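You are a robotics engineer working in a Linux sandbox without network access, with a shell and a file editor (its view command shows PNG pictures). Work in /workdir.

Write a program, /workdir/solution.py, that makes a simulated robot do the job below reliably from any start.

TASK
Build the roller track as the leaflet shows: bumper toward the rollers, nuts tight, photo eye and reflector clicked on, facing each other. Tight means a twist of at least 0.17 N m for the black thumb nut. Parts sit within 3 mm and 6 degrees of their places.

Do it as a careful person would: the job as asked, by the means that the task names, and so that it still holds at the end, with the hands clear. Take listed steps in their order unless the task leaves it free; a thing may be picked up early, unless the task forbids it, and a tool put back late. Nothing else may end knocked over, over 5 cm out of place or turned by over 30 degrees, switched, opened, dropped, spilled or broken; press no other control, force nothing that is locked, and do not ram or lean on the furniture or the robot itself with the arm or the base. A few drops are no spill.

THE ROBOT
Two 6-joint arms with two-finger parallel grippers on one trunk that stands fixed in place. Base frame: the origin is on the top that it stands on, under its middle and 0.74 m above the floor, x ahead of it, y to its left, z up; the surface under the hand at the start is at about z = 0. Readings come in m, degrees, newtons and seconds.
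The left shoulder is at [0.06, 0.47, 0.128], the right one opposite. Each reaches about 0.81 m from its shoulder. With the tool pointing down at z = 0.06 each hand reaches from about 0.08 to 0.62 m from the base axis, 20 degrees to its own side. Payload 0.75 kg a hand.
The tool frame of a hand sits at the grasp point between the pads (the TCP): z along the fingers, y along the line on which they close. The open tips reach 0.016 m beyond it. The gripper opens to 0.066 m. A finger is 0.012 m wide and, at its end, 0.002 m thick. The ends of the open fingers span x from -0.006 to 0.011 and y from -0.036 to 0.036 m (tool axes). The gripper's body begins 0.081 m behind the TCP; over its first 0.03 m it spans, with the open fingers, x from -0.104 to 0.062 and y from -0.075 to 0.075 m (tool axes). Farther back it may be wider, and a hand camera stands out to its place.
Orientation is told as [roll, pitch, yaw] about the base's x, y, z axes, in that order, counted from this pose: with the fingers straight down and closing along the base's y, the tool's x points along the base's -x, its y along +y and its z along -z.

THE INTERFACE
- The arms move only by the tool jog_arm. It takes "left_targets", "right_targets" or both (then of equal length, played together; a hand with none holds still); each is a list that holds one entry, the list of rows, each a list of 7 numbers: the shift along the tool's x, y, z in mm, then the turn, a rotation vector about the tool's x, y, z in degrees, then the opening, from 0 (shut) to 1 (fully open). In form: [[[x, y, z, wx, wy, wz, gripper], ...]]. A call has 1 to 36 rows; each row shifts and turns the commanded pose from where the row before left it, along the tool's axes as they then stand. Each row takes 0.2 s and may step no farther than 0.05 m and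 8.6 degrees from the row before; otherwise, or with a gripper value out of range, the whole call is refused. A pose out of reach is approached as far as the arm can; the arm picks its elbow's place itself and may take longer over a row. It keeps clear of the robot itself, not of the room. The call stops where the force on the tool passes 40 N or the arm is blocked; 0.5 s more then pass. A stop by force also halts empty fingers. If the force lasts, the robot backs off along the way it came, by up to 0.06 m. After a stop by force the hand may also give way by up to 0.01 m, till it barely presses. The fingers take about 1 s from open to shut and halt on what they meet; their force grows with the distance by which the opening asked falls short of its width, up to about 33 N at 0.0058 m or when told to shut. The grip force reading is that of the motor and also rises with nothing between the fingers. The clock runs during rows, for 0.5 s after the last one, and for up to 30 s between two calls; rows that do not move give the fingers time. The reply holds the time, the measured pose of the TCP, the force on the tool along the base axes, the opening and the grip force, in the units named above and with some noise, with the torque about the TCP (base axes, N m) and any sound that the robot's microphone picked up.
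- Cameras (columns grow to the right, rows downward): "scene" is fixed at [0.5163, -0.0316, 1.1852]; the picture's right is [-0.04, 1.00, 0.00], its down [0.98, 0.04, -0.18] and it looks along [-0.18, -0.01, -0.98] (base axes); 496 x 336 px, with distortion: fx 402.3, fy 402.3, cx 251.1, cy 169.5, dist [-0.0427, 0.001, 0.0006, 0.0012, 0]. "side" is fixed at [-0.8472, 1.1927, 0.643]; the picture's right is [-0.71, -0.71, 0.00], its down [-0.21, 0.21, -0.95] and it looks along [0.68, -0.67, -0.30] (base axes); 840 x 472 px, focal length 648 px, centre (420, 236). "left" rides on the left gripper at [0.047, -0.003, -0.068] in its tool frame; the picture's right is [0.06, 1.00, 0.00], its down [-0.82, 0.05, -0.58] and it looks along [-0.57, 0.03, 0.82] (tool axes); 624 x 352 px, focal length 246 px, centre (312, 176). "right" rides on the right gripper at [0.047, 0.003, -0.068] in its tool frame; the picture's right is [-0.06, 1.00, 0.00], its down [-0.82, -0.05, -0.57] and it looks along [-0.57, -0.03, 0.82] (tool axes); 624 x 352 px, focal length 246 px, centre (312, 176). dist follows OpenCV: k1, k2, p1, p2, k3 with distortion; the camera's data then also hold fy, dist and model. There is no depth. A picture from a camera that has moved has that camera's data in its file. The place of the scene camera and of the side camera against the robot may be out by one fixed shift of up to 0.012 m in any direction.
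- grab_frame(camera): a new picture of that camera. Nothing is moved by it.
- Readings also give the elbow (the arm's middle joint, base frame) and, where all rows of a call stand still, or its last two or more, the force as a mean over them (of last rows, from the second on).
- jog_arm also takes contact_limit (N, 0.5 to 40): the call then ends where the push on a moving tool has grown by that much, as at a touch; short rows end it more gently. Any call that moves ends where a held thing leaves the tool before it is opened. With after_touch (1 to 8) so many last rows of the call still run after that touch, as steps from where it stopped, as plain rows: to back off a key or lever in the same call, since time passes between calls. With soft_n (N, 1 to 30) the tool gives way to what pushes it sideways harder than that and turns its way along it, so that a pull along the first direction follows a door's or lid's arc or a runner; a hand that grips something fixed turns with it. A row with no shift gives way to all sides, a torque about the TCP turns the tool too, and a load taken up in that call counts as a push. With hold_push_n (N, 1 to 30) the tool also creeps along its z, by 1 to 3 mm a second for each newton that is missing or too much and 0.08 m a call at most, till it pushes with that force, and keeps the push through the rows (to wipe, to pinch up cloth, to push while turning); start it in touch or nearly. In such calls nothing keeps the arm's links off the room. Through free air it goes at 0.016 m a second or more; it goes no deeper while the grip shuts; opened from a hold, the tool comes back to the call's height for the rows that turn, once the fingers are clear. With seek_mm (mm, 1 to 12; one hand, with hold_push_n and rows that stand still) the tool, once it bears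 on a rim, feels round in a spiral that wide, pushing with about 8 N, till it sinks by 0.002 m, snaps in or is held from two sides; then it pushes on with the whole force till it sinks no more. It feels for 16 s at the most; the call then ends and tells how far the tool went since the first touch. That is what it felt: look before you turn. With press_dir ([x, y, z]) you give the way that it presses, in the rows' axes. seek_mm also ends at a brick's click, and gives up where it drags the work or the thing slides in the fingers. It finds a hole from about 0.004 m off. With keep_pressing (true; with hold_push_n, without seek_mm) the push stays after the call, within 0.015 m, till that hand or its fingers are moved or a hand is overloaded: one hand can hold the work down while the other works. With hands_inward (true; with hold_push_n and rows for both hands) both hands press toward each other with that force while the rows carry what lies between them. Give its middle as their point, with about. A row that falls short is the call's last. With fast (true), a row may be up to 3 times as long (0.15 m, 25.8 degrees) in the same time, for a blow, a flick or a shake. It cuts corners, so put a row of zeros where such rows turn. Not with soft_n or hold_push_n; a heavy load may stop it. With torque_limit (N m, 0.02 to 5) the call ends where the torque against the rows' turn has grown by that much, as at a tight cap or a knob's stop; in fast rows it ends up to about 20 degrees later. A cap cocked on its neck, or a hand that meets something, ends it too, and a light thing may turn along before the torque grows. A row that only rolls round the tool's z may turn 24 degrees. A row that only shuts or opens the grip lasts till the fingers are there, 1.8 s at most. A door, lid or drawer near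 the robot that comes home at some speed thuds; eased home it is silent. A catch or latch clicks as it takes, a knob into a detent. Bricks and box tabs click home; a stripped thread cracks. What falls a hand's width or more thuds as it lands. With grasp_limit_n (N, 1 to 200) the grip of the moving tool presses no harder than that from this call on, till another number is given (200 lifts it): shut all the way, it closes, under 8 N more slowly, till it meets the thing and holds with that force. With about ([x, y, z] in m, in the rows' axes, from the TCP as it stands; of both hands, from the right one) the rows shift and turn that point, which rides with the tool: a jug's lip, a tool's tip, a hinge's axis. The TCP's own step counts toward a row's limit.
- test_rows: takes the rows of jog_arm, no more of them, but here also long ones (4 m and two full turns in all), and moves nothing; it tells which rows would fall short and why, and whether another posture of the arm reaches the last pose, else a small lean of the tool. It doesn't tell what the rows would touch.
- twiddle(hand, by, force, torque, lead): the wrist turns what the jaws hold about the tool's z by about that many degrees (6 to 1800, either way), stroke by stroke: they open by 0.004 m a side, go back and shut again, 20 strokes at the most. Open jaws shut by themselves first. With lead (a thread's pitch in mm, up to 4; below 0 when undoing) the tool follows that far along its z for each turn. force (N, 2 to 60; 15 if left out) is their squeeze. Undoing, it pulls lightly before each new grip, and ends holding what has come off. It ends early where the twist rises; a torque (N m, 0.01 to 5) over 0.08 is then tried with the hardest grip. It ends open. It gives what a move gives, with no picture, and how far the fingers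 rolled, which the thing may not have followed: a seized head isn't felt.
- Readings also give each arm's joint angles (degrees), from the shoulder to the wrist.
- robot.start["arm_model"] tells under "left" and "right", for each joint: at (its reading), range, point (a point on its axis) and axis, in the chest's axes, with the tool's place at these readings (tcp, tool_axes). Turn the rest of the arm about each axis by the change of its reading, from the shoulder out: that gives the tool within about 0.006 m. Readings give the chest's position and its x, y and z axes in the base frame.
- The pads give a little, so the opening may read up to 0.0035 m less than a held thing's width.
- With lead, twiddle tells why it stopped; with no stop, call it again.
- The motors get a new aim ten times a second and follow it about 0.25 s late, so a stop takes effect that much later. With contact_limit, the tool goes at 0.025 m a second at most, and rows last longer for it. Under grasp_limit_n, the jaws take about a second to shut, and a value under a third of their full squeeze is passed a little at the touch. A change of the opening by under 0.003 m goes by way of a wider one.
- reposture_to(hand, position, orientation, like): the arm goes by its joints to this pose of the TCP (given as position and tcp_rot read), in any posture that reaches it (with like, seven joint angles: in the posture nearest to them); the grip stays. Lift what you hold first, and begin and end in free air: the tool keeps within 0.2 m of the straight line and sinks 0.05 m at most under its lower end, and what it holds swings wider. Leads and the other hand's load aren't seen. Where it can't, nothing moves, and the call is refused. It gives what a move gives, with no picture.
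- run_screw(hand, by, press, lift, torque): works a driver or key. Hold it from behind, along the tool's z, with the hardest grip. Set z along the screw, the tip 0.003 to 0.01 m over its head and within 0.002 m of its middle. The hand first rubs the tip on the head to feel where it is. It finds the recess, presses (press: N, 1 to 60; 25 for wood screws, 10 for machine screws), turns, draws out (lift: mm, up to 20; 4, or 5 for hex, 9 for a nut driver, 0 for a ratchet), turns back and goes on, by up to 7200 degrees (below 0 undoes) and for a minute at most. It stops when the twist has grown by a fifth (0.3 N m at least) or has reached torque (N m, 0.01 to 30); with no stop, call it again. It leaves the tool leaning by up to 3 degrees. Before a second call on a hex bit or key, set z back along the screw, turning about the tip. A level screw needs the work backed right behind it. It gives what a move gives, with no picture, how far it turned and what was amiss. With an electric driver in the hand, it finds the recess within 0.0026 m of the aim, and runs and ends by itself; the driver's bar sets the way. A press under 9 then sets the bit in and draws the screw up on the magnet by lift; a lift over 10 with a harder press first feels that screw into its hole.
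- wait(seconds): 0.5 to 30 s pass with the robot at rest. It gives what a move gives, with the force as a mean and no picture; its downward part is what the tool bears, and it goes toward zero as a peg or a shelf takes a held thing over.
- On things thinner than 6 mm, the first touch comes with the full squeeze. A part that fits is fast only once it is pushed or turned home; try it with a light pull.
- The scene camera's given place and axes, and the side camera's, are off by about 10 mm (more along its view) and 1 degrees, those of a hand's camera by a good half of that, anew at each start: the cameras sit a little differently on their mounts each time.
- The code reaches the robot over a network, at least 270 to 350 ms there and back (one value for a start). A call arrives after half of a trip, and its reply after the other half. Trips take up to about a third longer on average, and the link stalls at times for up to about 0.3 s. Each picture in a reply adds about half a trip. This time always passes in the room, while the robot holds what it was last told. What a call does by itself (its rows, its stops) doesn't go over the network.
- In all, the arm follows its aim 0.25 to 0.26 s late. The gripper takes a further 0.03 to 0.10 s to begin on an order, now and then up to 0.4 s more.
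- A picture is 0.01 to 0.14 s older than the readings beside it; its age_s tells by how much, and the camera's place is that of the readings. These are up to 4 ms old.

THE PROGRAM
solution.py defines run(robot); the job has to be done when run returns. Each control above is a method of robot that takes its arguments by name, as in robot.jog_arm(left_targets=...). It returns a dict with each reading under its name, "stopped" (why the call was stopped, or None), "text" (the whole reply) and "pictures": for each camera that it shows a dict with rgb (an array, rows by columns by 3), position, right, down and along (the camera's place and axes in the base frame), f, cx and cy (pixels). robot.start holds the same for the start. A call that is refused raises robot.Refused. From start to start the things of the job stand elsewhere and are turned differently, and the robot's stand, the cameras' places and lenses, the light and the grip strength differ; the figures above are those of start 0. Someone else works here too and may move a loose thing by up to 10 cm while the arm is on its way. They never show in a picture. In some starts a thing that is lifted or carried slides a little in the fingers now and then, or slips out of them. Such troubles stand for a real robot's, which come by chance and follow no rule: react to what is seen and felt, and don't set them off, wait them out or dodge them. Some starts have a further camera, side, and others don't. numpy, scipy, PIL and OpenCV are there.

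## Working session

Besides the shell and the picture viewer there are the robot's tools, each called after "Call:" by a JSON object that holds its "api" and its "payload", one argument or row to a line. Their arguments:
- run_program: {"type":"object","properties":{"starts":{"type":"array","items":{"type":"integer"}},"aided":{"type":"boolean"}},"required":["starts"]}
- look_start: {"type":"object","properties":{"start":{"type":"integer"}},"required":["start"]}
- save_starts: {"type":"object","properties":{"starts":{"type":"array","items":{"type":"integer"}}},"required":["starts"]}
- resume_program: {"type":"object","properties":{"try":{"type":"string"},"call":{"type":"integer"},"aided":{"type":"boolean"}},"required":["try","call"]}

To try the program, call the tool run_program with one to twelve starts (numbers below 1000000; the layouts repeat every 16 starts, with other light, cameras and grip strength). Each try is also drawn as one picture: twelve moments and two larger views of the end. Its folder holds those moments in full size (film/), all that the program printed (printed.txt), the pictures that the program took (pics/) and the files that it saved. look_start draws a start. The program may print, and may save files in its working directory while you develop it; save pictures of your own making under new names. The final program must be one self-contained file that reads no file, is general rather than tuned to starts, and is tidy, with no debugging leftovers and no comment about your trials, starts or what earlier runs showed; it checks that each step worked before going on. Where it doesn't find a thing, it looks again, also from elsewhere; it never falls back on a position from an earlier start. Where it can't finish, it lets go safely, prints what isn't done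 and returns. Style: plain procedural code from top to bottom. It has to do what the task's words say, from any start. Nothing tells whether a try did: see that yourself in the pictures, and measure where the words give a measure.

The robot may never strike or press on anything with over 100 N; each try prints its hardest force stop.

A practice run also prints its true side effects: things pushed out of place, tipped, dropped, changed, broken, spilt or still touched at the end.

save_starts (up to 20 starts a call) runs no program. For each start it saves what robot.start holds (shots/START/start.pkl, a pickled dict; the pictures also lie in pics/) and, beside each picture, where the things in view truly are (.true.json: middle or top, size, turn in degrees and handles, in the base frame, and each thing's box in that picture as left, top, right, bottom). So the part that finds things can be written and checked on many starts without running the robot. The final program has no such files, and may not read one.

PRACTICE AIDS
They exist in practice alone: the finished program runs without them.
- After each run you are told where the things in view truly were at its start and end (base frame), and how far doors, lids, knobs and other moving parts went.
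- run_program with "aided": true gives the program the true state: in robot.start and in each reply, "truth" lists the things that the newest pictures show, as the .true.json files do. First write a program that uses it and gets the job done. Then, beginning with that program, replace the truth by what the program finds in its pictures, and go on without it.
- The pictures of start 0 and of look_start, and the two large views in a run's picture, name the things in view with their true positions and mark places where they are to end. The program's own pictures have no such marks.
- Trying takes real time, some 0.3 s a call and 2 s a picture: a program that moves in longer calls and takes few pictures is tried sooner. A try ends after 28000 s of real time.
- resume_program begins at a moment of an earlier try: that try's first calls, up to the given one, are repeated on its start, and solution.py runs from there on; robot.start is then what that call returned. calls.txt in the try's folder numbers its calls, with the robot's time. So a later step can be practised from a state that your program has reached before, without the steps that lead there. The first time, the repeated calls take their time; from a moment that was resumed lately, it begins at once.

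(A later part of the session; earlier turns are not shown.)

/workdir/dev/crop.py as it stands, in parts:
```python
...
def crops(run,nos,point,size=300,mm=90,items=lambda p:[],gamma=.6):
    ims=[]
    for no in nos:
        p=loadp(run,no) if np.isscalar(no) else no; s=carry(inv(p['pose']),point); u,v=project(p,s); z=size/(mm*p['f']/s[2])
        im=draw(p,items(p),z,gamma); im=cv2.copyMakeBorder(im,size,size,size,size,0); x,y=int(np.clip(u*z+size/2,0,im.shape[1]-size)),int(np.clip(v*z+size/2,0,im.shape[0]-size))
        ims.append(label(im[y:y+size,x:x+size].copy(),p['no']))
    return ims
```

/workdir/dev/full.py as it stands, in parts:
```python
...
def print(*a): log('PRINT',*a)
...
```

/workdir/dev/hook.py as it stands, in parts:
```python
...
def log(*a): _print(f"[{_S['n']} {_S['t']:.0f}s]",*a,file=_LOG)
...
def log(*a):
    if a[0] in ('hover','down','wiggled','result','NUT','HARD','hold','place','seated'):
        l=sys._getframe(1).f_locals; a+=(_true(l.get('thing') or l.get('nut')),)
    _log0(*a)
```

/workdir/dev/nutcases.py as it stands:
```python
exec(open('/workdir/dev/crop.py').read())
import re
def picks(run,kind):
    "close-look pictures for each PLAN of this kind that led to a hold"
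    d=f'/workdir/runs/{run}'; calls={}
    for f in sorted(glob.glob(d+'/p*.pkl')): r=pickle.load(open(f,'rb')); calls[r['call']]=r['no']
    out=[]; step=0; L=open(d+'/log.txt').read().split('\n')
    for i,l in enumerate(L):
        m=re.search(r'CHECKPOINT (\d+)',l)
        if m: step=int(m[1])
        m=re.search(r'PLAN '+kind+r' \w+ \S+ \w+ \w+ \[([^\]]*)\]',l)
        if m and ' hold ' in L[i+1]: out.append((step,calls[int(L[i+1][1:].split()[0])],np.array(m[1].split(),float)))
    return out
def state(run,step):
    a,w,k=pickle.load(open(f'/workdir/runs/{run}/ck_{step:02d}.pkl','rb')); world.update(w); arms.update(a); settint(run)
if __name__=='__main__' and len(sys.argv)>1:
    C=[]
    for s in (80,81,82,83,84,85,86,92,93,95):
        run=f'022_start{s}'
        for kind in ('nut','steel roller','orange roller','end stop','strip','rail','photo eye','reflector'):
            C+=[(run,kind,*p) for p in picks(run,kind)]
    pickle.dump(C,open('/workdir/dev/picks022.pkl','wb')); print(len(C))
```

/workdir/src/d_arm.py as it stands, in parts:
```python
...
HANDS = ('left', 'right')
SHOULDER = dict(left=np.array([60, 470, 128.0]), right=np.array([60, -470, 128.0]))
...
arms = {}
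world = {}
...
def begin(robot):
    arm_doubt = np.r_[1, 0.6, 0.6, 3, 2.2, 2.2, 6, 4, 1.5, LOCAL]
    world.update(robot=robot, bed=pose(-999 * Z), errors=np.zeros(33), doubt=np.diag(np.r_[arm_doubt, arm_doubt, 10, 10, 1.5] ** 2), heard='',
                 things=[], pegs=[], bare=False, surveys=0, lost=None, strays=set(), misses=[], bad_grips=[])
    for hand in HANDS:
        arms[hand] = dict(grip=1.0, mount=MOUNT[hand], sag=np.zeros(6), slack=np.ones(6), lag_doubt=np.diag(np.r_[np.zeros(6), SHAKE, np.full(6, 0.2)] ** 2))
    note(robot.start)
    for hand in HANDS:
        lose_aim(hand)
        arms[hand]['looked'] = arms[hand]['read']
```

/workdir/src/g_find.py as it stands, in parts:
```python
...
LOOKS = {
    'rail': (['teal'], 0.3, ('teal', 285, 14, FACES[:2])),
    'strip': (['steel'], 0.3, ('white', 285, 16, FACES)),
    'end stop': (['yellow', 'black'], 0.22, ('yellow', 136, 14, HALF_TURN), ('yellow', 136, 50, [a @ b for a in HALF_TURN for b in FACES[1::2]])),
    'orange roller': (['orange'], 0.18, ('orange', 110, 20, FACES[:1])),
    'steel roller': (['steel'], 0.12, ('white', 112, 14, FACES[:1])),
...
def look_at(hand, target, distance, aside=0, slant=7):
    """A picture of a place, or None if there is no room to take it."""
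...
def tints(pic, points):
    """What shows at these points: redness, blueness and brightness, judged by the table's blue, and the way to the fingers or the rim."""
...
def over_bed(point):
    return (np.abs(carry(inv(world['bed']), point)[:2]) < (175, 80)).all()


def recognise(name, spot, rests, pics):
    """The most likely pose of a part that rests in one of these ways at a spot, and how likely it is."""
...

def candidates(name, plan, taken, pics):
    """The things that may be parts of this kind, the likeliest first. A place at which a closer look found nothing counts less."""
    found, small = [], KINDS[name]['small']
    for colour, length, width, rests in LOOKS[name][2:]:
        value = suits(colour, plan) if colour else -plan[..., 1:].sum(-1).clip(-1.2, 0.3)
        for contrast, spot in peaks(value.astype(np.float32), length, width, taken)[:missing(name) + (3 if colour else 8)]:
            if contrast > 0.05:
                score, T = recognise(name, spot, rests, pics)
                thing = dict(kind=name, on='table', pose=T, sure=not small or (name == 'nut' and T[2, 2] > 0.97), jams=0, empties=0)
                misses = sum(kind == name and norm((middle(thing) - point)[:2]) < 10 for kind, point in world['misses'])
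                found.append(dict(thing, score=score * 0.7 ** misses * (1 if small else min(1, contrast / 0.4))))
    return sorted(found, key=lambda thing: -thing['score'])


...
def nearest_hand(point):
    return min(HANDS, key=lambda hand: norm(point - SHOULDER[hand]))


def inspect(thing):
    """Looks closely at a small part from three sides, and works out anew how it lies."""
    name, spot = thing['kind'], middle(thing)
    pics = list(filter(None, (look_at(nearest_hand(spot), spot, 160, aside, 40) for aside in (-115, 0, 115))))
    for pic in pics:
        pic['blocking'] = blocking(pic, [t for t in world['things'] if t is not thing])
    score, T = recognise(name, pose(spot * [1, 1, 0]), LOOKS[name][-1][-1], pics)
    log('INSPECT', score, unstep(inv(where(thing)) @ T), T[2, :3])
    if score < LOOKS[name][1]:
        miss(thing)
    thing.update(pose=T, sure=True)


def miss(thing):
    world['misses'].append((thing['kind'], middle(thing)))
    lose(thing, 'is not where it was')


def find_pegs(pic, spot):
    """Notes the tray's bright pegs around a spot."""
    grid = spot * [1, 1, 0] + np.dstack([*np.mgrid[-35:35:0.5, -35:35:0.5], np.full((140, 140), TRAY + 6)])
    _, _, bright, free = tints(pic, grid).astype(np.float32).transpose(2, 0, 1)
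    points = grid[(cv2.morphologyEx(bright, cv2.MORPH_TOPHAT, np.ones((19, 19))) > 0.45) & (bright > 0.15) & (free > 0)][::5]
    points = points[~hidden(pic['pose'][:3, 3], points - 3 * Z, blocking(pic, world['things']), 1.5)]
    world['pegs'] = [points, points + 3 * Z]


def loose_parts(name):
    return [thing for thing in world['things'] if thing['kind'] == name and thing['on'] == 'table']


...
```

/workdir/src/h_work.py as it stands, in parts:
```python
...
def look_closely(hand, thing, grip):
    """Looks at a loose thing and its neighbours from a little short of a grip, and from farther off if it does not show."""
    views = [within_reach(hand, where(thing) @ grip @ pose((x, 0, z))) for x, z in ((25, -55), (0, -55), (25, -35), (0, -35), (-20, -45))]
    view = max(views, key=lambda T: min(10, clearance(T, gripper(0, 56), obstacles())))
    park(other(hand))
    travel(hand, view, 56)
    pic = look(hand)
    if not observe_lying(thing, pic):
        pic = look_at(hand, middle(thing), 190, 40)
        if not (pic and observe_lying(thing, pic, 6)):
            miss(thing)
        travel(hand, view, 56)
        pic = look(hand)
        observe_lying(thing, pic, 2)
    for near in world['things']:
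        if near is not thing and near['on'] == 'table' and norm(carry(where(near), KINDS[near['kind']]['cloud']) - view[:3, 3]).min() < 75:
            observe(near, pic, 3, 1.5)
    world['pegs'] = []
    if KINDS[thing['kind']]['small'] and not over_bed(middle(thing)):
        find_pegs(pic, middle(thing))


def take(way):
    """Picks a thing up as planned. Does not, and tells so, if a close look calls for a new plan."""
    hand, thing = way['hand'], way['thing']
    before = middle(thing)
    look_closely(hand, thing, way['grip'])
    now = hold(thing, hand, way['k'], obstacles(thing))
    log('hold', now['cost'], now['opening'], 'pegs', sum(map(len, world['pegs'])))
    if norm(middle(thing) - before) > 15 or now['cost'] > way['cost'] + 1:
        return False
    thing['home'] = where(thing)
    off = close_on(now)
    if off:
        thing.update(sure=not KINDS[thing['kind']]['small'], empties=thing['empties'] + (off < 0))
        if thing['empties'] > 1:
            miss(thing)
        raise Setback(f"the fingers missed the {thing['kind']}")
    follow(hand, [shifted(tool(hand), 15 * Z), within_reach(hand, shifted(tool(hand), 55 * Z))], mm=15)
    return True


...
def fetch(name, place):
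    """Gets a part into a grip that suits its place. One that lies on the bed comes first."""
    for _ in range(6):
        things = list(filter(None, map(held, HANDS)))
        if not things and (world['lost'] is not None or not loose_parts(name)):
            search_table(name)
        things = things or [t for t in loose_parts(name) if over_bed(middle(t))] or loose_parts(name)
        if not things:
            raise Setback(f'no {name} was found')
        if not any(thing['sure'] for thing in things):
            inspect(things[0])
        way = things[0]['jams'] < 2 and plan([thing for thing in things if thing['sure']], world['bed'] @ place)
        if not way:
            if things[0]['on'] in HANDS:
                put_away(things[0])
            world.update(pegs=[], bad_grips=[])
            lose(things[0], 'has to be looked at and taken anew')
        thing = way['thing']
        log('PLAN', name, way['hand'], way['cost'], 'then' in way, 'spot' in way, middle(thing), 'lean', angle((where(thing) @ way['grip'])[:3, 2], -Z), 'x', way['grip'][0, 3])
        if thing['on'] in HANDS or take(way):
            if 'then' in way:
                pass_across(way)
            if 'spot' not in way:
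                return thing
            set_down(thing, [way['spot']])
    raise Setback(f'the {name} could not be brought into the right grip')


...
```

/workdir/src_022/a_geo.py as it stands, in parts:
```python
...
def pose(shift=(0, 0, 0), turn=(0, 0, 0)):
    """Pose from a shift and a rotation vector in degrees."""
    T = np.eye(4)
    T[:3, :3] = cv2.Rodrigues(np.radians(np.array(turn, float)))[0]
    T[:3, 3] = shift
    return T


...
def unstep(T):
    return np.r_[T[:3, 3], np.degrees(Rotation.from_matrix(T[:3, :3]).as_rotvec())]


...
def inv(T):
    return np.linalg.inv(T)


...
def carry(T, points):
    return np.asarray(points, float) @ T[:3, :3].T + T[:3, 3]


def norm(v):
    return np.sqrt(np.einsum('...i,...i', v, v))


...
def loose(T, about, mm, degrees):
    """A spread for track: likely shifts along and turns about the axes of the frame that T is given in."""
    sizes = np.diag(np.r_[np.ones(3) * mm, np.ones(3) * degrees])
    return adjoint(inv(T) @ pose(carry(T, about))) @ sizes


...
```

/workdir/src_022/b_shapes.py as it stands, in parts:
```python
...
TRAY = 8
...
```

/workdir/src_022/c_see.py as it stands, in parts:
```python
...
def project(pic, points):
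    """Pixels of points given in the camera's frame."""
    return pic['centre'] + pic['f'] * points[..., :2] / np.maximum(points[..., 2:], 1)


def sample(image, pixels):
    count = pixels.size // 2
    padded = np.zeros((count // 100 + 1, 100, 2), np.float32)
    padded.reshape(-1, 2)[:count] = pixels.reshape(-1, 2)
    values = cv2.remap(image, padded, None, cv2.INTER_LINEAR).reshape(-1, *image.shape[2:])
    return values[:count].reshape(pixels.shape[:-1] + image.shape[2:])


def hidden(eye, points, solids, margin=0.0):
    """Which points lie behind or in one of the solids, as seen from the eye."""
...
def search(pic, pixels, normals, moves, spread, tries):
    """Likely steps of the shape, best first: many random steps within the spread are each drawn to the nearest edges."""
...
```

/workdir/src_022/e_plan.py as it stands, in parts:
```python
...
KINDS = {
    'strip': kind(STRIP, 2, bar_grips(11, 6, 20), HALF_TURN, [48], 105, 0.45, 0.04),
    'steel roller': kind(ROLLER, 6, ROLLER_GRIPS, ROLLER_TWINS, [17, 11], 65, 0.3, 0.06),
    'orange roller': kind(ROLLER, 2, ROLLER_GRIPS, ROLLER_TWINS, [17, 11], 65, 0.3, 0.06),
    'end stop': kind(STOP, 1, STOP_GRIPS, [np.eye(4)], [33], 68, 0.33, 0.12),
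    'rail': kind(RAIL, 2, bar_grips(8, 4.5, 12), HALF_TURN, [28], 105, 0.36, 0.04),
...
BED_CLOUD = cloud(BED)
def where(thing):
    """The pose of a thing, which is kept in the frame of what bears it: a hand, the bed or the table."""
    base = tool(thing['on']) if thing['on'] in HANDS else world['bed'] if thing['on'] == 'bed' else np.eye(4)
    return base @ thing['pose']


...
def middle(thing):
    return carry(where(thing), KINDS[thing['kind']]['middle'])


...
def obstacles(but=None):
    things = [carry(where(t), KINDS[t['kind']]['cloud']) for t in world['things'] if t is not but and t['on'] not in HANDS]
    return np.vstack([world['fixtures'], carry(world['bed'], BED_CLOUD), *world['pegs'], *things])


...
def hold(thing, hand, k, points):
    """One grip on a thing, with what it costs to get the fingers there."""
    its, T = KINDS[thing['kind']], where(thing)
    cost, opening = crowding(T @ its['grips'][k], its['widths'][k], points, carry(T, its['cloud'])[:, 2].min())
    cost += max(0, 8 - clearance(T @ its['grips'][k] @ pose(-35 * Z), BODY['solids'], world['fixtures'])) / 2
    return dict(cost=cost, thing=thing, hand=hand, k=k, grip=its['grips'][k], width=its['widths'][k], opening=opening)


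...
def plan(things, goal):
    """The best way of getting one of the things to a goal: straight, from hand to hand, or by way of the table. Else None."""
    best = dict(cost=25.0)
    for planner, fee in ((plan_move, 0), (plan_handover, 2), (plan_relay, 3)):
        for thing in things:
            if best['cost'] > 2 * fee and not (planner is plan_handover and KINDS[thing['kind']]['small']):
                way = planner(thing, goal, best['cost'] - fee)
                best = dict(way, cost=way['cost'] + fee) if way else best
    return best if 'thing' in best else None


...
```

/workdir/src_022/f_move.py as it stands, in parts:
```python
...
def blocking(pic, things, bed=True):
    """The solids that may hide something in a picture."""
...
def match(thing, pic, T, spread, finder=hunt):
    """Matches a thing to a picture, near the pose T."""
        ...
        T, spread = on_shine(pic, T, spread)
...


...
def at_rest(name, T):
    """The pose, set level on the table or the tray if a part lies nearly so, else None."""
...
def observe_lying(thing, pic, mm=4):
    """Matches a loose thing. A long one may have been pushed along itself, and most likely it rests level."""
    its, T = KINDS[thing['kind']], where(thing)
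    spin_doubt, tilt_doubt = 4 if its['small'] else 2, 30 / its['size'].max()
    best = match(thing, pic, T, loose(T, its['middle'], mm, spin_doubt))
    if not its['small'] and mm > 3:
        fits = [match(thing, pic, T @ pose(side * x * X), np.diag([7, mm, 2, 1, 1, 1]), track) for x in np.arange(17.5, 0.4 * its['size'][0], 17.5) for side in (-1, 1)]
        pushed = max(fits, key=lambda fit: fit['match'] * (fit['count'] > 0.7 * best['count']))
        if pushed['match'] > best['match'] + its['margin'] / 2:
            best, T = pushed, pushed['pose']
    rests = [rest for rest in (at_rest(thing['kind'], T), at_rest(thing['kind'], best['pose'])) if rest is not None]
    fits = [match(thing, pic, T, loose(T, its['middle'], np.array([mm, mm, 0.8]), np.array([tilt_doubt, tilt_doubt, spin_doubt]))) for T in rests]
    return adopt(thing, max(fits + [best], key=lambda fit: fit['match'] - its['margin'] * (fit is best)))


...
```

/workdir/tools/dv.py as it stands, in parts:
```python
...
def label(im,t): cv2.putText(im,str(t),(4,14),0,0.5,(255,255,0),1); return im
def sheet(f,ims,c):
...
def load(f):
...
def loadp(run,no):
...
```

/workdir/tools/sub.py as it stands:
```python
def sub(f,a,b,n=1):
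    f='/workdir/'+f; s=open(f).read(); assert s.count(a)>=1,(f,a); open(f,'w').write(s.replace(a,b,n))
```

```bash
cd /workdir && cat > /tmp/ed4.py <<'EOF'
exec(open('tools/sub.py').read())
s=open('src/g_find.py').read()
a=s.index('def find_pegs'); b=s.index('def loose_parts')
s=s[:a]+s[b:]
a=s.index('def inspect'); b=s.index('def miss(')
s=s[:a]+'''def surroundings(pics, spot):
    """Points on the tray and on its bright pegs around a spot, where most of the pictures that see there agree."""
    flat, found = spot * [1, 1, 0] + np.dstack([*np.mgrid[-40:40:0.5, -40:40:0.5], np.zeros((160, 160))]), []
    for height, levels in ((TRAY - 2, [TRAY - 2.5]), (TRAY + 6, [TRAY + 6, TRAY + 9])):
        grid, votes, voters = flat + height * Z, 0, 0
        for pic in pics:
            red, blue, bright, free = tints(pic, grid).astype(np.float32).transpose(2, 0, 1)
            eye = pic['pose'][:3, 3]
            shown = (free > 0) & ~hidden(eye, eye + 1.25 * (grid - eye).reshape(-1, 3), blocking(pic, world['things'], False), 1.5).reshape(free.shape)
            if height < TRAY:
                marks = cv2.morphologyEx((blue - red < 0.25).astype(np.uint8), cv2.MORPH_OPEN, np.ones((9, 9))) > 0
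            else:
                marks = (cv2.morphologyEx(bright, cv2.MORPH_TOPHAT, np.ones((15, 15))) > 0.35) & (bright > -0.1)
            votes, voters = votes + 1 * (marks & shown), voters + 1 * shown
        found += [flat[::3, ::3][(votes > 0.55 * voters)[::3, ::3]] + z * Z for z in levels]
    return np.vstack(found)


def inspect(thing):
    """Looks closely at a small part from three sides, and works out anew how it lies and what stands around it."""
    name, spot = thing['kind'], middle(thing)
    pics = list(filter(None, (look_at(nearest_hand(spot), spot, 160, aside, 40) for aside in (-115, 0, 115))))
    for pic in pics:
        pic['blocking'] = blocking(pic, [t for t in world['things'] if t is not thing])
    score, T = recognise(name, pose(spot * [1, 1, 0]), LOOKS[name][-1][-1], pics)
    log('INSPECT', score, unstep(inv(where(thing)) @ T), T[2, :3])
    if score < LOOKS[name][1]:
        miss(thing)
    thing.update(pose=T, sure=True)
    thing['near'] = (surroundings(pics, middle(thing)) - middle(thing) * [1, 1, 0])[:None if not over_bed(spot) else 0]


'''+s[b:]
open('src/g_find.py','w').write(s)
EOF
python /tmp/ed4.py; cat > dev/insp.py <<'EOF'
exec(open('/workdir/dev/nutcases.py').read().split("if __name__")[0])
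def triples(run):
    "(step, pictures) of each INSPECT"
    d=f'/workdir/runs/{run}'; calls=[]
    for f in sorted(glob.glob(d+'/p*.pkl')): r=pickle.load(open(f,'rb')); calls.append((r['call'],r['no']))
    out=[]; step=0; kind=None
    for l in open(d+'/log.txt'):
        m=re.search(r'CHECKPOINT (\d+)',l)
        if m: step=int(m[1])
        m=re.search(r'===== fit the (.*) cpu',l)
        if m: kind=m[1]
        if ' INSPECT ' in l: n=int(l[1:].split()[0]); out.append((step,kind,[no for c,no in calls if n-7<=c<=n][-3:]))
    return out
def aim(P):
    return tri(*[(p,*(p['centre']+[0,-.1*p['f']])) for p in P])
def setup(run,step,kind,nos):
    state(run,step); P=[loadp(run,n) for n in nos]; spot=aim(P)
    th=min([t for t in world['things'] if t['kind']==kind],key=lambda t:norm(middle(t)-spot),default=None)
    if th is None or norm(middle(th)-spot)>30: th=dict(kind=kind,on='table',pose=pose(spot)); world['things'].append(th)
    for h in HANDS: arms[h]['read']=pose((250,SHOULDER[h][1],270),180*Y)
    for p in P: p['blocking']=blocking(p,[t for t in world['things'] if t is not th])
    return P,th,spot
def ortho(P,c,z,mm=40,s=3):
    g=c*[1,1,0]+np.dstack([*np.mgrid[-mm:mm:1/s,-mm:mm:1/s],np.full((2*mm*s,2*mm*s),z)])
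    return [(255*(sample(p['rgb'],project(p,carry(inv(p['pose']),g)))/255)**.6).astype(np.uint8) for p in P]
EOF
cat > /tmp/t2.py <<'EOF'
exec(open('/workdir/dev/insp.py').read())
ims=[]
for run in sys.argv[1:]:
  for step,kind,nos in triples(run)[:3]:
    P,th,spot=setup(run,step,kind,nos); t=time.process_time()
    sc,T=recognise(kind,pose(spot*[1,1,0]),LOOKS[kind][-1][-1],P); th['pose']=T; t1=time.process_time()
    c=middle(th); pts=surroundings(P,c); print(run,step,kind,nos,round(sc,2),T[2,:3],carry(T,KINDS[kind]['cloud'])[:,2].min().round(1),len(pts),f'{t1-t:.1f} {time.process_time()-t1:.1f}')
    o=ortho(P,c,6); m=np.mean(o,0).astype(np.uint8)
    for p in pts:
        q=((p-c)[:2]+40)*3; cv2.circle(m,(int(q[1]),int(q[0])),1,(255,0,0) if p[2]<8 else (0,255,0),-1)
    ims+=[label(o[1].copy(),f'{run[-2:]} {kind}'),m]
sheet('/workdir/v/a.png',ims,6)
EOF
python /tmp/t2.py 022_start82 022_start83 022_start85 022_start84 022_start93 022_start92
```

```text
Traceback (most recent call last):
  File "/tmp/t2.py", line 5, in <module>
    P,th,spot=setup(run,step,kind,nos); t=time.process_time()
              ~~~~~^^^^^^^^^^^^^^^^^^^
  File "<string>", line 21, in setup
  File "/workdir/src/f_move.py", line 60, in blocking
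    shapes.append((join(BODY, fingers(arms[hand]['opening'])), tool(hand)))
                                                               ~~~~^^^^^^
  File "/workdir/src/d_arm.py", line 61, in tool
    return true_pose(hand, arms[hand]['read'])
  File "/workdir/src/d_arm.py", line 51, in true_pose
    return shifted(links(hand, joints(hand, read) + error[:6])[-1], error[6:9]) @ step(error[9:])
                                                                                  ~~~~^^^^^^^^^^^
TypeError: 'int' object is not callable
```

View /workdir/v/a.png

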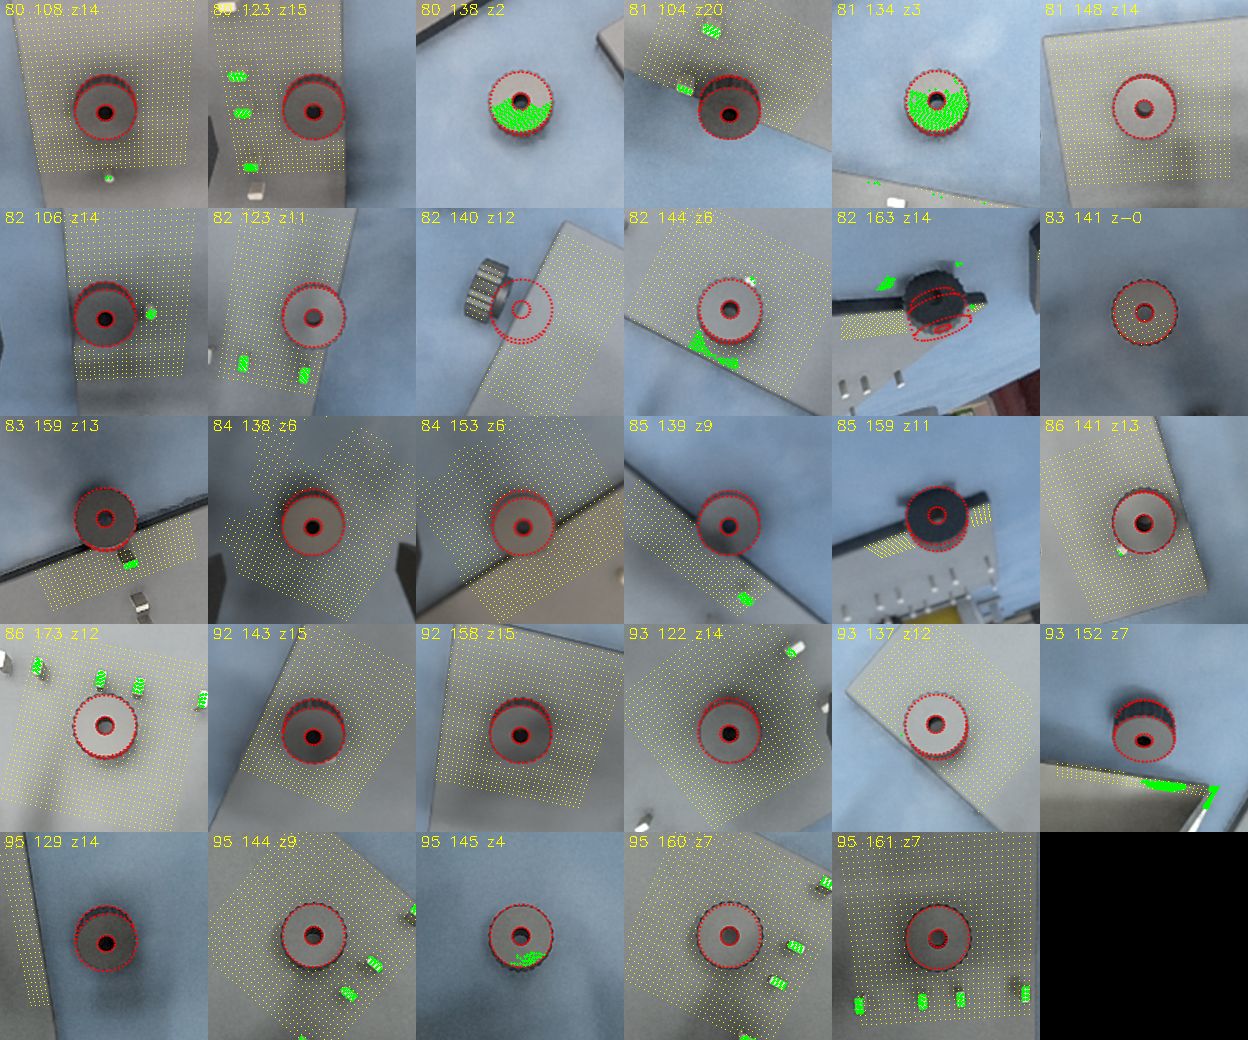

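```bash
cd /workdir && sed -i 's/for step,kind,nos in/for stp,kind,nos in/; s/setup(run,step,kind,nos); t=/setup(run,stp,kind,nos); t=/; s/print(run,step,/print(run,stp,/' /tmp/t2.py && python /tmp/t2.py 022_start82 022_start83 022_start85 022_start84 022_start93 022_start92
```

```text
022_start82 16 nut [141, 142, 143] 0.61 [ 0.02 -0.    1.  ] 6.1 1936 0.5 0.1
022_start82 17 nut [160, 161, 162] 0.47 [ 0.01  1.   -0.  ] -1.2 1127 0.5 0.1
022_start82 18 reflector [179, 180, 181] 0.51 [ 0.02 -0.    1.  ] 1.8 486 1.0 0.1
022_start83 17 nut [156, 157, 158] 0.52 [0.12 0.62 0.77] -0.6 1108 0.5 0.0
022_start83 18 reflector [174, 175, 176] 0.47 [ 0. -0.  1.] 0.5 0 1.1 0.0
022_start83 19 photo eye [182, 183, 184] 0.46 [ 0.   -0.01  1.  ] 7.2 1384 1.1 0.0
022_start85 16 nut [156, 157, 158] 0.43 [0.   1.   0.02] -0.3 798 0.5 0.0
022_start85 18 reflector [210, 211, 212] 0.51 [-0.02  0.02  1.  ] 7.5 1855 1.0 0.1
022_start85 19 photo eye [218, 219, 220] 0.51 [-0.03 -0.    1.  ] 8.1 2652 1.1 0.0
022_start84 18 reflector [232, 233, 234] 0.46 [-0.  0.  1.] 1.2 0 0.9 0.0
022_start84 19 photo eye [265, 266, 267] 0.49 [-0.02  0.01  1.  ] -1.4 0 1.0 0.0
022_start93 18 reflector [167, 168, 169] 0.45 [ 1.   -0.02 -0.01] -2.0 351 1.0 0.0
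022_start93 19 photo eye [176, 177, 178] 0.44 [ 0.01 -0.    1.  ] -1.9 0 1.0 0.0
022_start92 18 photo eye [186, 187, 188] 0.53 [ 0.01 -0.    1.  ] -1.0 0 1.0 0.0
022_start92 19 reflector [194, 195, 196] 0.46 [0.   0.01 1.  ] 0.7 0 1.0 0.0
```

View /workdir/v/a.png

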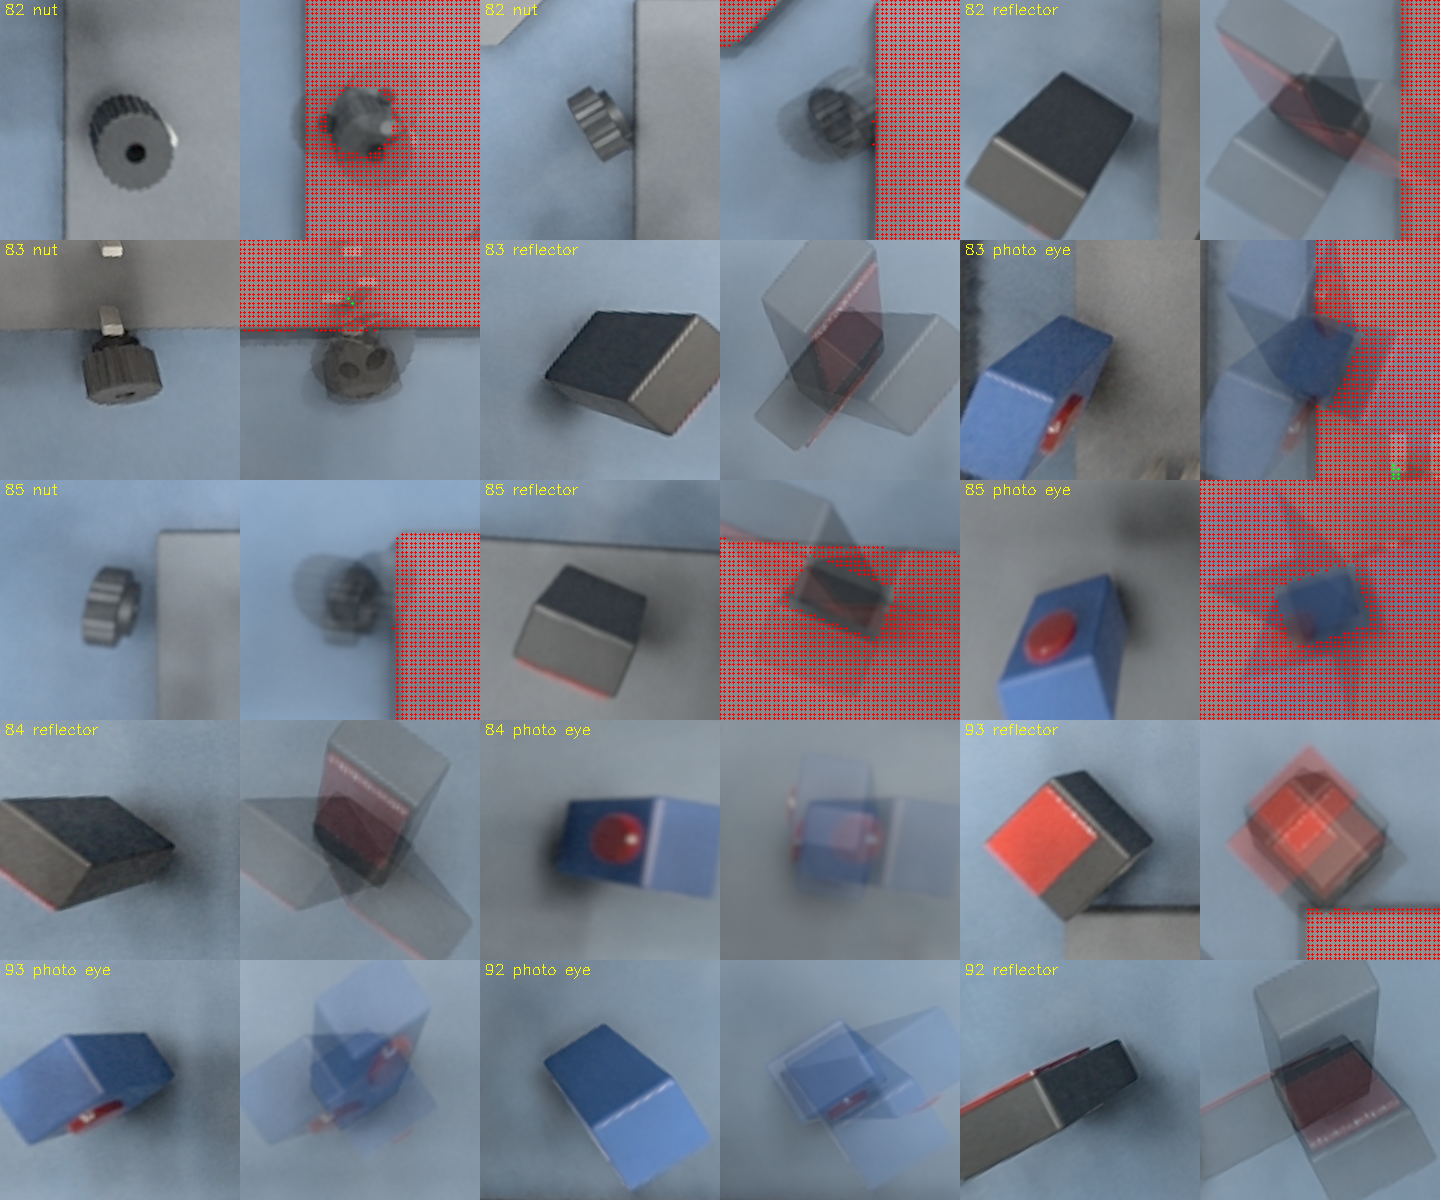

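```bash
cd /workdir && cat > /tmp/t3.py <<'EOF'
exec(open('/workdir/dev/insp.py').read())
ims=[]
for run,i in (('022_start82',0),('022_start83',0),('022_start83',2)):
    stp,kind,nos=triples(run)[i]
    P,th,spot=setup(run,stp,kind,nos)
    sc,T=recognise(kind,pose(spot*[1,1,0]),LOOKS[kind][-1][-1],P); th['pose']=T
    c=middle(th)+(20*X if i==2 else 0)
    ims+=ortho(P,c,14)+[label(np.mean(ortho(P,c,z),0).astype(np.uint8),z) for z in (12,14,16)]
sheet('/workdir/v/a.png',ims,6)
EOF
python /tmp/t3.py
```

```text
(no output)
```

View /workdir/v/a.png

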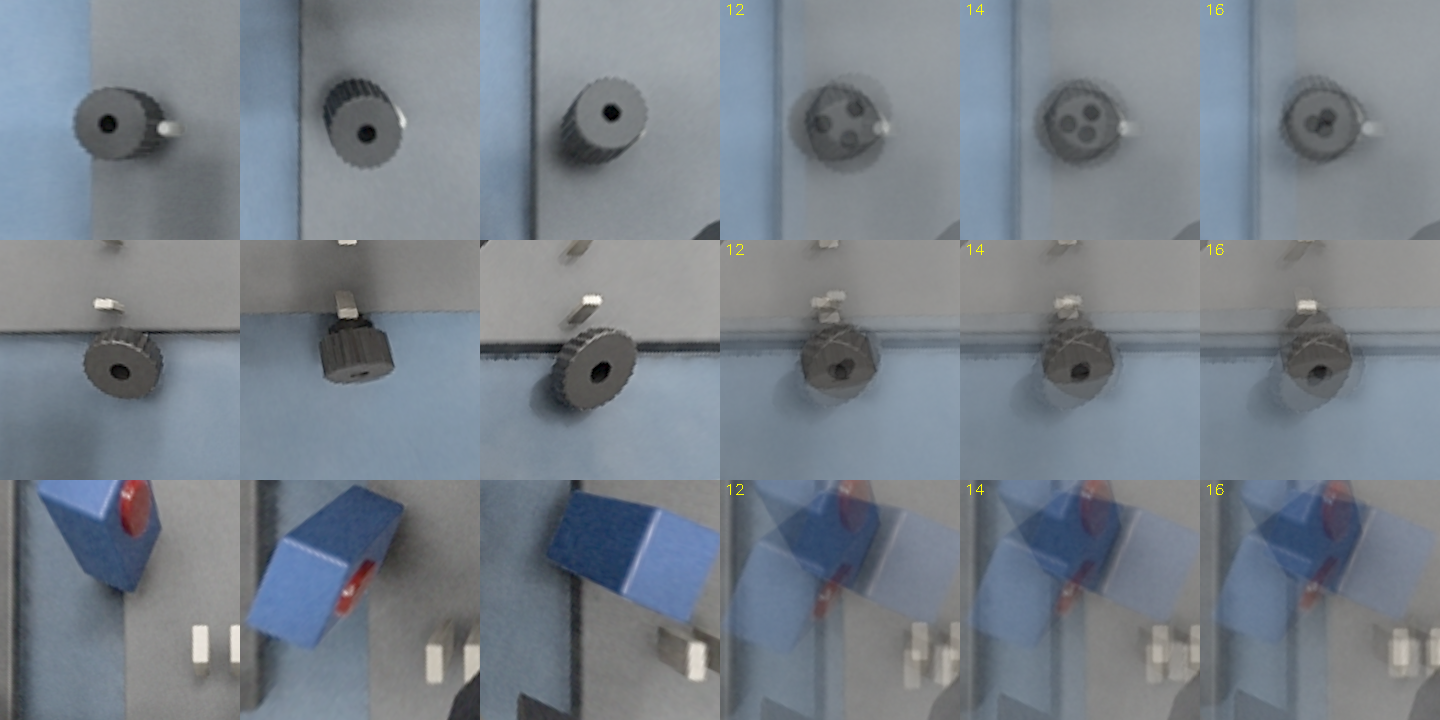

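```bash
cd /workdir && cat > /tmp/ed5.py <<'EOF'
s=open('src/g_find.py').read()
a=s.index('def surroundings'); b=s.index('def inspect')
s=s[:a]+'''def surroundings(pics, spot):
    """Points on the tray and on the bright tops of its pegs around a spot, where most of the pictures that see there agree."""
    found = []
    for height in (TRAY - 2, TRAY + 5, TRAY + 8, TRAY + 11):
        grid, votes, voters = spot * [1, 1, 0] + np.dstack([*np.mgrid[-40:40:0.5, -40:40:0.5], np.full((160, 160), height)]), 0, 0
        for pic in pics:
            red, blue, bright, free = tints(pic, grid).astype(np.float32).transpose(2, 0, 1)
            eye = pic['pose'][:3, 3]
            if height < TRAY:
                marks = cv2.morphologyEx((blue - red < 0.25).astype(np.uint8), cv2.MORPH_OPEN, np.ones((9, 9)))
            else:
                marks = (cv2.morphologyEx(bright, cv2.MORPH_TOPHAT, np.ones((15, 15))) > 0.25) & (bright > -0.1)
                marks = cv2.dilate(cv2.morphologyEx(marks.astype(np.uint8), cv2.MORPH_OPEN, np.ones((3, 3))), np.ones((3, 3)))
            ends = eye + (grid - eye).reshape(-1, 3) * (1.25 if height < TRAY else 1)
            shown = (free > 0) & ~hidden(eye, ends, blocking(pic, world['things'], False), 1).reshape(free.shape)
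            votes, voters = votes + marks * shown, voters + 1 * shown
        found.append(grid[::3, ::3][(votes > 0.55 * voters)[::3, ::3]])
    return np.vstack(found)


'''+s[b:]
open('src/g_find.py','w').write(s)
EOF
python /tmp/ed5.py;  python /tmp/t2.py 022_start82 022_start83 022_start85 022_start84 022_start93 022_start95 022_start80 022_start81 >/dev/null
```

```text
(no output)
```

View /workdir/v/a.png

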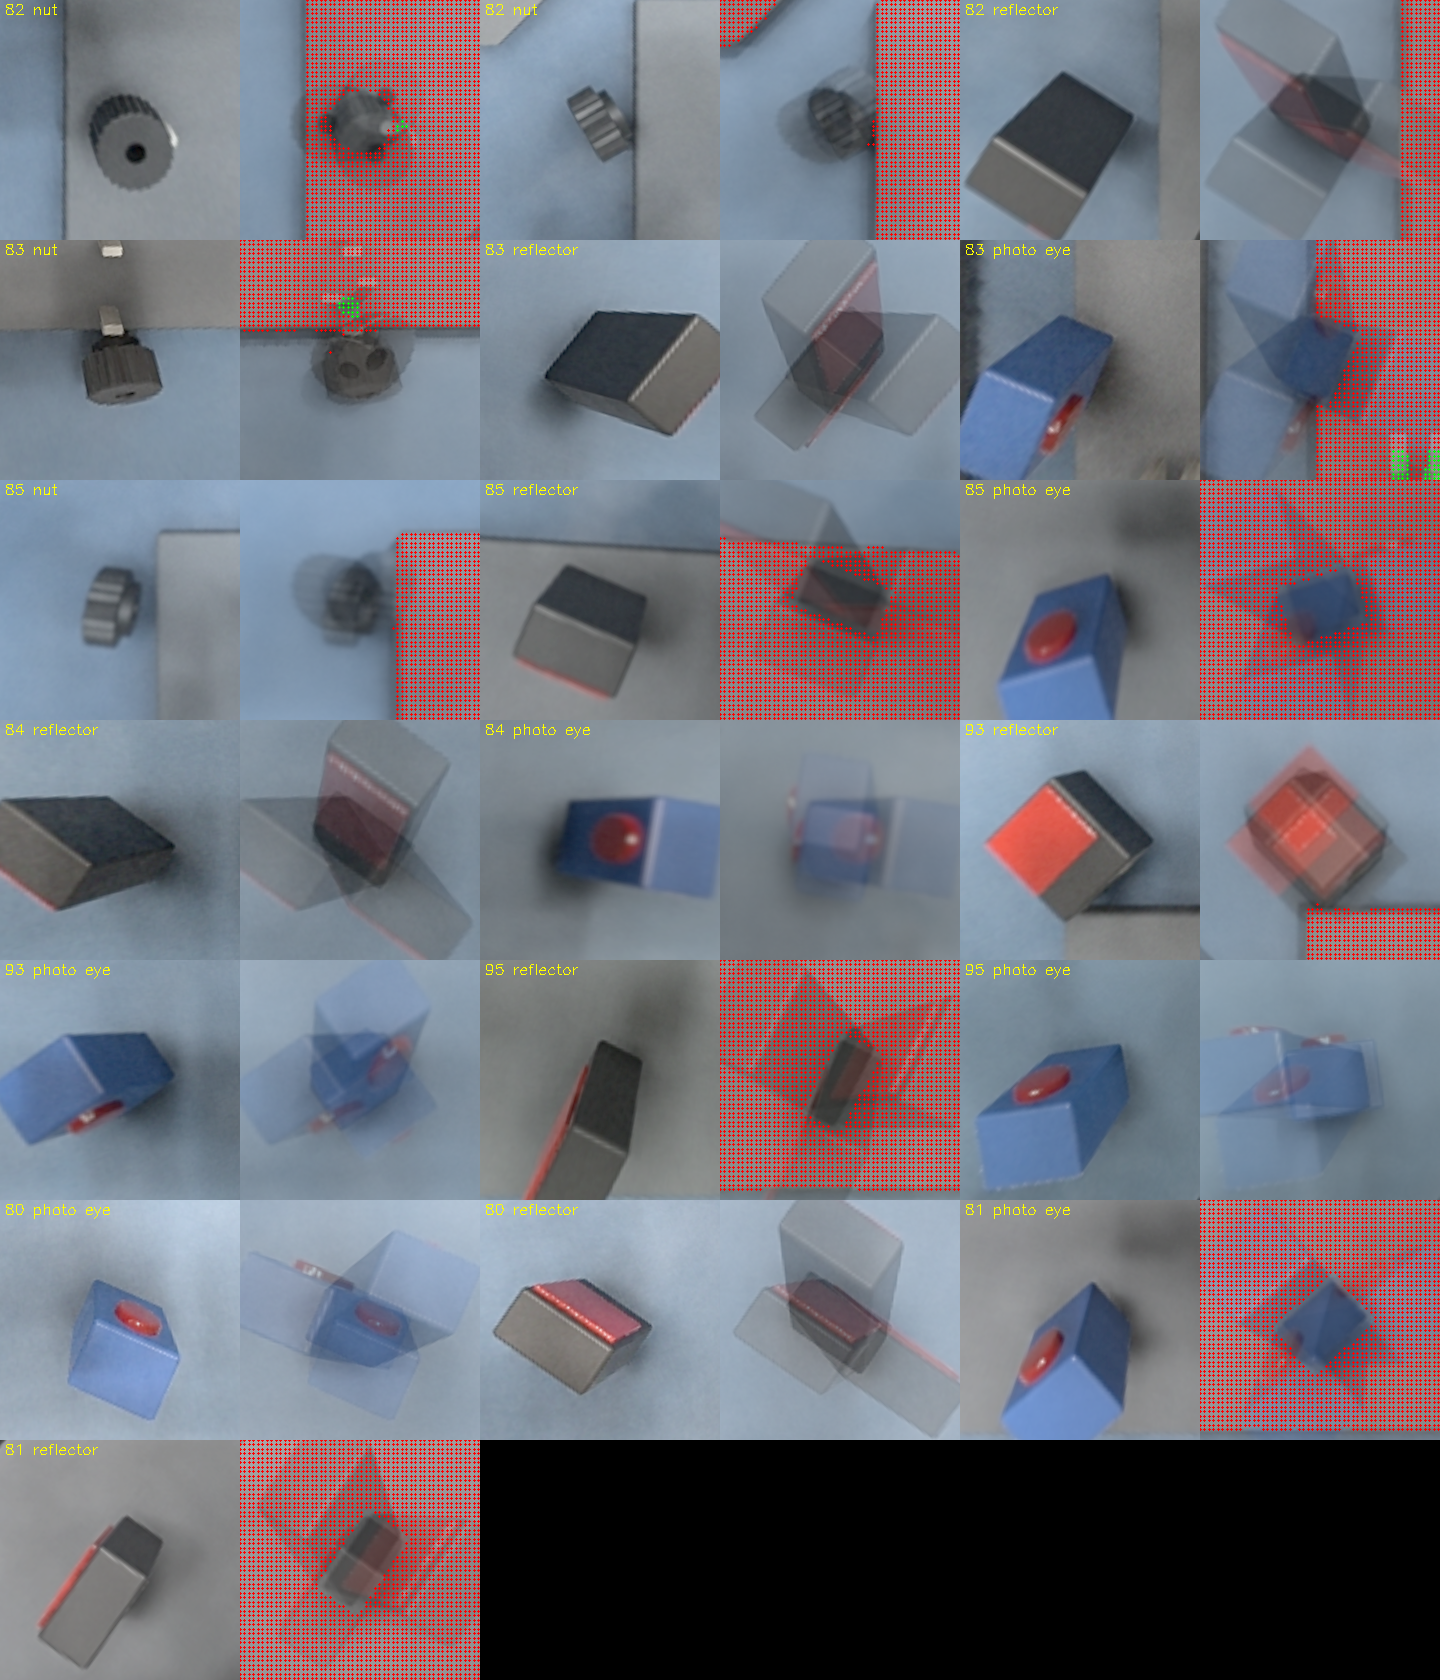

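```bash
cd /workdir && cat > /tmp/ed6.py <<'EOF'
exec(open('tools/sub.py').read())
sub('src/g_find.py','''        found.append(grid[::3, ::3][(votes > 0.55 * voters)[::3, ::3]])
''','''        agreed = cv2.morphologyEx((votes > 0.55 * voters).astype(np.uint8), cv2.MORPH_OPEN, np.ones((3, 3))) > 0
        found.append(grid[::3, ::3][agreed[::3, ::3]])
''')
sub('src/g_find.py','''    thing.update(pose=T, sure=True)
    thing['near'] = (surroundings(pics, middle(thing)) - middle(thing) * [1, 1, 0])[:None if not over_bed(spot) else 0]
''','''    rest = at_rest(name, T)
    thing.update(pose=T if rest is None else rest, sure=True)
    if not over_bed(spot):
        thing['near'] = surroundings(pics, middle(thing))
''')
sub('src/g_find.py',"thing = dict(kind=name, on='table', pose=T, sure=not small or (name == 'nut' and T[2, 2] > 0.97), jams=0, empties=0)","thing = loose_part(name, T)")
sub('src/g_find.py','''def candidates(''','''def loose_part(name, T):
    """How a small part lies, and what is near it, is not sure until it has been inspected."""
    return dict(kind=name, on='table', pose=T, sure=not KINDS[name]['small'], near=np.zeros((0, 3)), jams=0, empties=0)


def candidates(''')
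sub('src/e_plan.py','''    return np.vstack([world['fixtures'], carry(world['bed'], BED_CLOUD), *world['pegs'], *things])
''','''    return np.vstack([world['fixtures'], carry(world['bed'], BED_CLOUD), *things, *([but['near']] if but else [])])
''')
sub('src/h_work.py','''    world['pegs'] = []
    if KINDS[thing['kind']]['small'] and not over_bed(middle(thing)):
        find_pegs(pic, middle(thing))
''','')
sub('src/h_work.py','''    look_closely(hand, thing, way['grip'])
    now = hold(thing, hand, way['k'], obstacles(thing))
    log('hold', now['cost'], now['opening'], 'pegs', sum(map(len, world['pegs'])))
    if norm(middle(thing) - before) > 15 or now['cost'] > way['cost'] + 1:
        return False
''','''    look_closely(hand, thing, way['grip'])
    shift = middle(thing) - before
    thing.update(near=thing['near'] + shift * [1, 1, 0], sure=norm(shift) < 8 or not KINDS[thing['kind']]['small'])
    now = hold(thing, hand, way['k'], obstacles(thing))
    log('hold', now['cost'], now['opening'], shift)
    if norm(shift) > 15 or not thing['sure'] or now['cost'] > way['cost'] + 1:
        return False
''')
sub('src/h_work.py','''        if not any(thing['sure'] for thing in things):
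            inspect(things[0])
        way = things[0]['jams'] < 2 and plan([thing for thing in things if thing['sure']], world['bed'] @ place)
''','''        for thing in things:
            if not thing['sure']:
                inspect(thing)
        way = things[0]['jams'] < 2 and plan(things, world['bed'] @ place)
''')
sub('src/h_work.py',"            world.update(pegs=[], bad_grips=[])\n","            world['bad_grips'] = []\n")
sub('src/d_arm.py',"things=[], pegs=[], ","things=[], ")
sub('src/f_move.py','''    best = match(thing, pic, T, loose(T, its['middle'], mm, spin_doubt))
''','''    best = match(thing, pic, T, loose(T, its['middle'], np.array([mm, mm, 1.5 if its['small'] else mm]), spin_doubt))
''')
EOF
python /tmp/ed6.py; cat > /tmp/t4.py <<'EOF'
exec(open('/workdir/dev/insp.py').read())
ims=[]
for run,i in (('022_start82',3),('022_start82',4),('022_start82',7),('022_start93',0)):
    stp,kind,nos=triples(run)[i]
    P,th,spot=setup(run,stp,kind,nos)
    sc,T=recognise(kind,pose(spot*[1,1,0]),LOOKS[kind][-1][-1],P); th['pose']=T; print(run,nos,sc,T[2,:3])
    ims+=crops(run,P,middle(th),240,70)+crops(run,P,middle(th),240,70,lambda p:[(KINDS[kind]['shape'],T)])
sheet('/workdir/v/a.png',ims,6)
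EOF
python /tmp/t4.py
```

```text
022_start82 [188, 189, 190] 0.46215985949379995 [-0.99  0.01 -0.16]
022_start82 [228, 229, 230] 0.4487363665163342 [-0.99  0.02 -0.15]
022_start82 [300, 301, 302] 0.4775546535940234 [-0.99 -0.01  0.16]
022_start93 [167, 168, 169] 0.4453475866207065 [ 1.   -0.02 -0.01]
```

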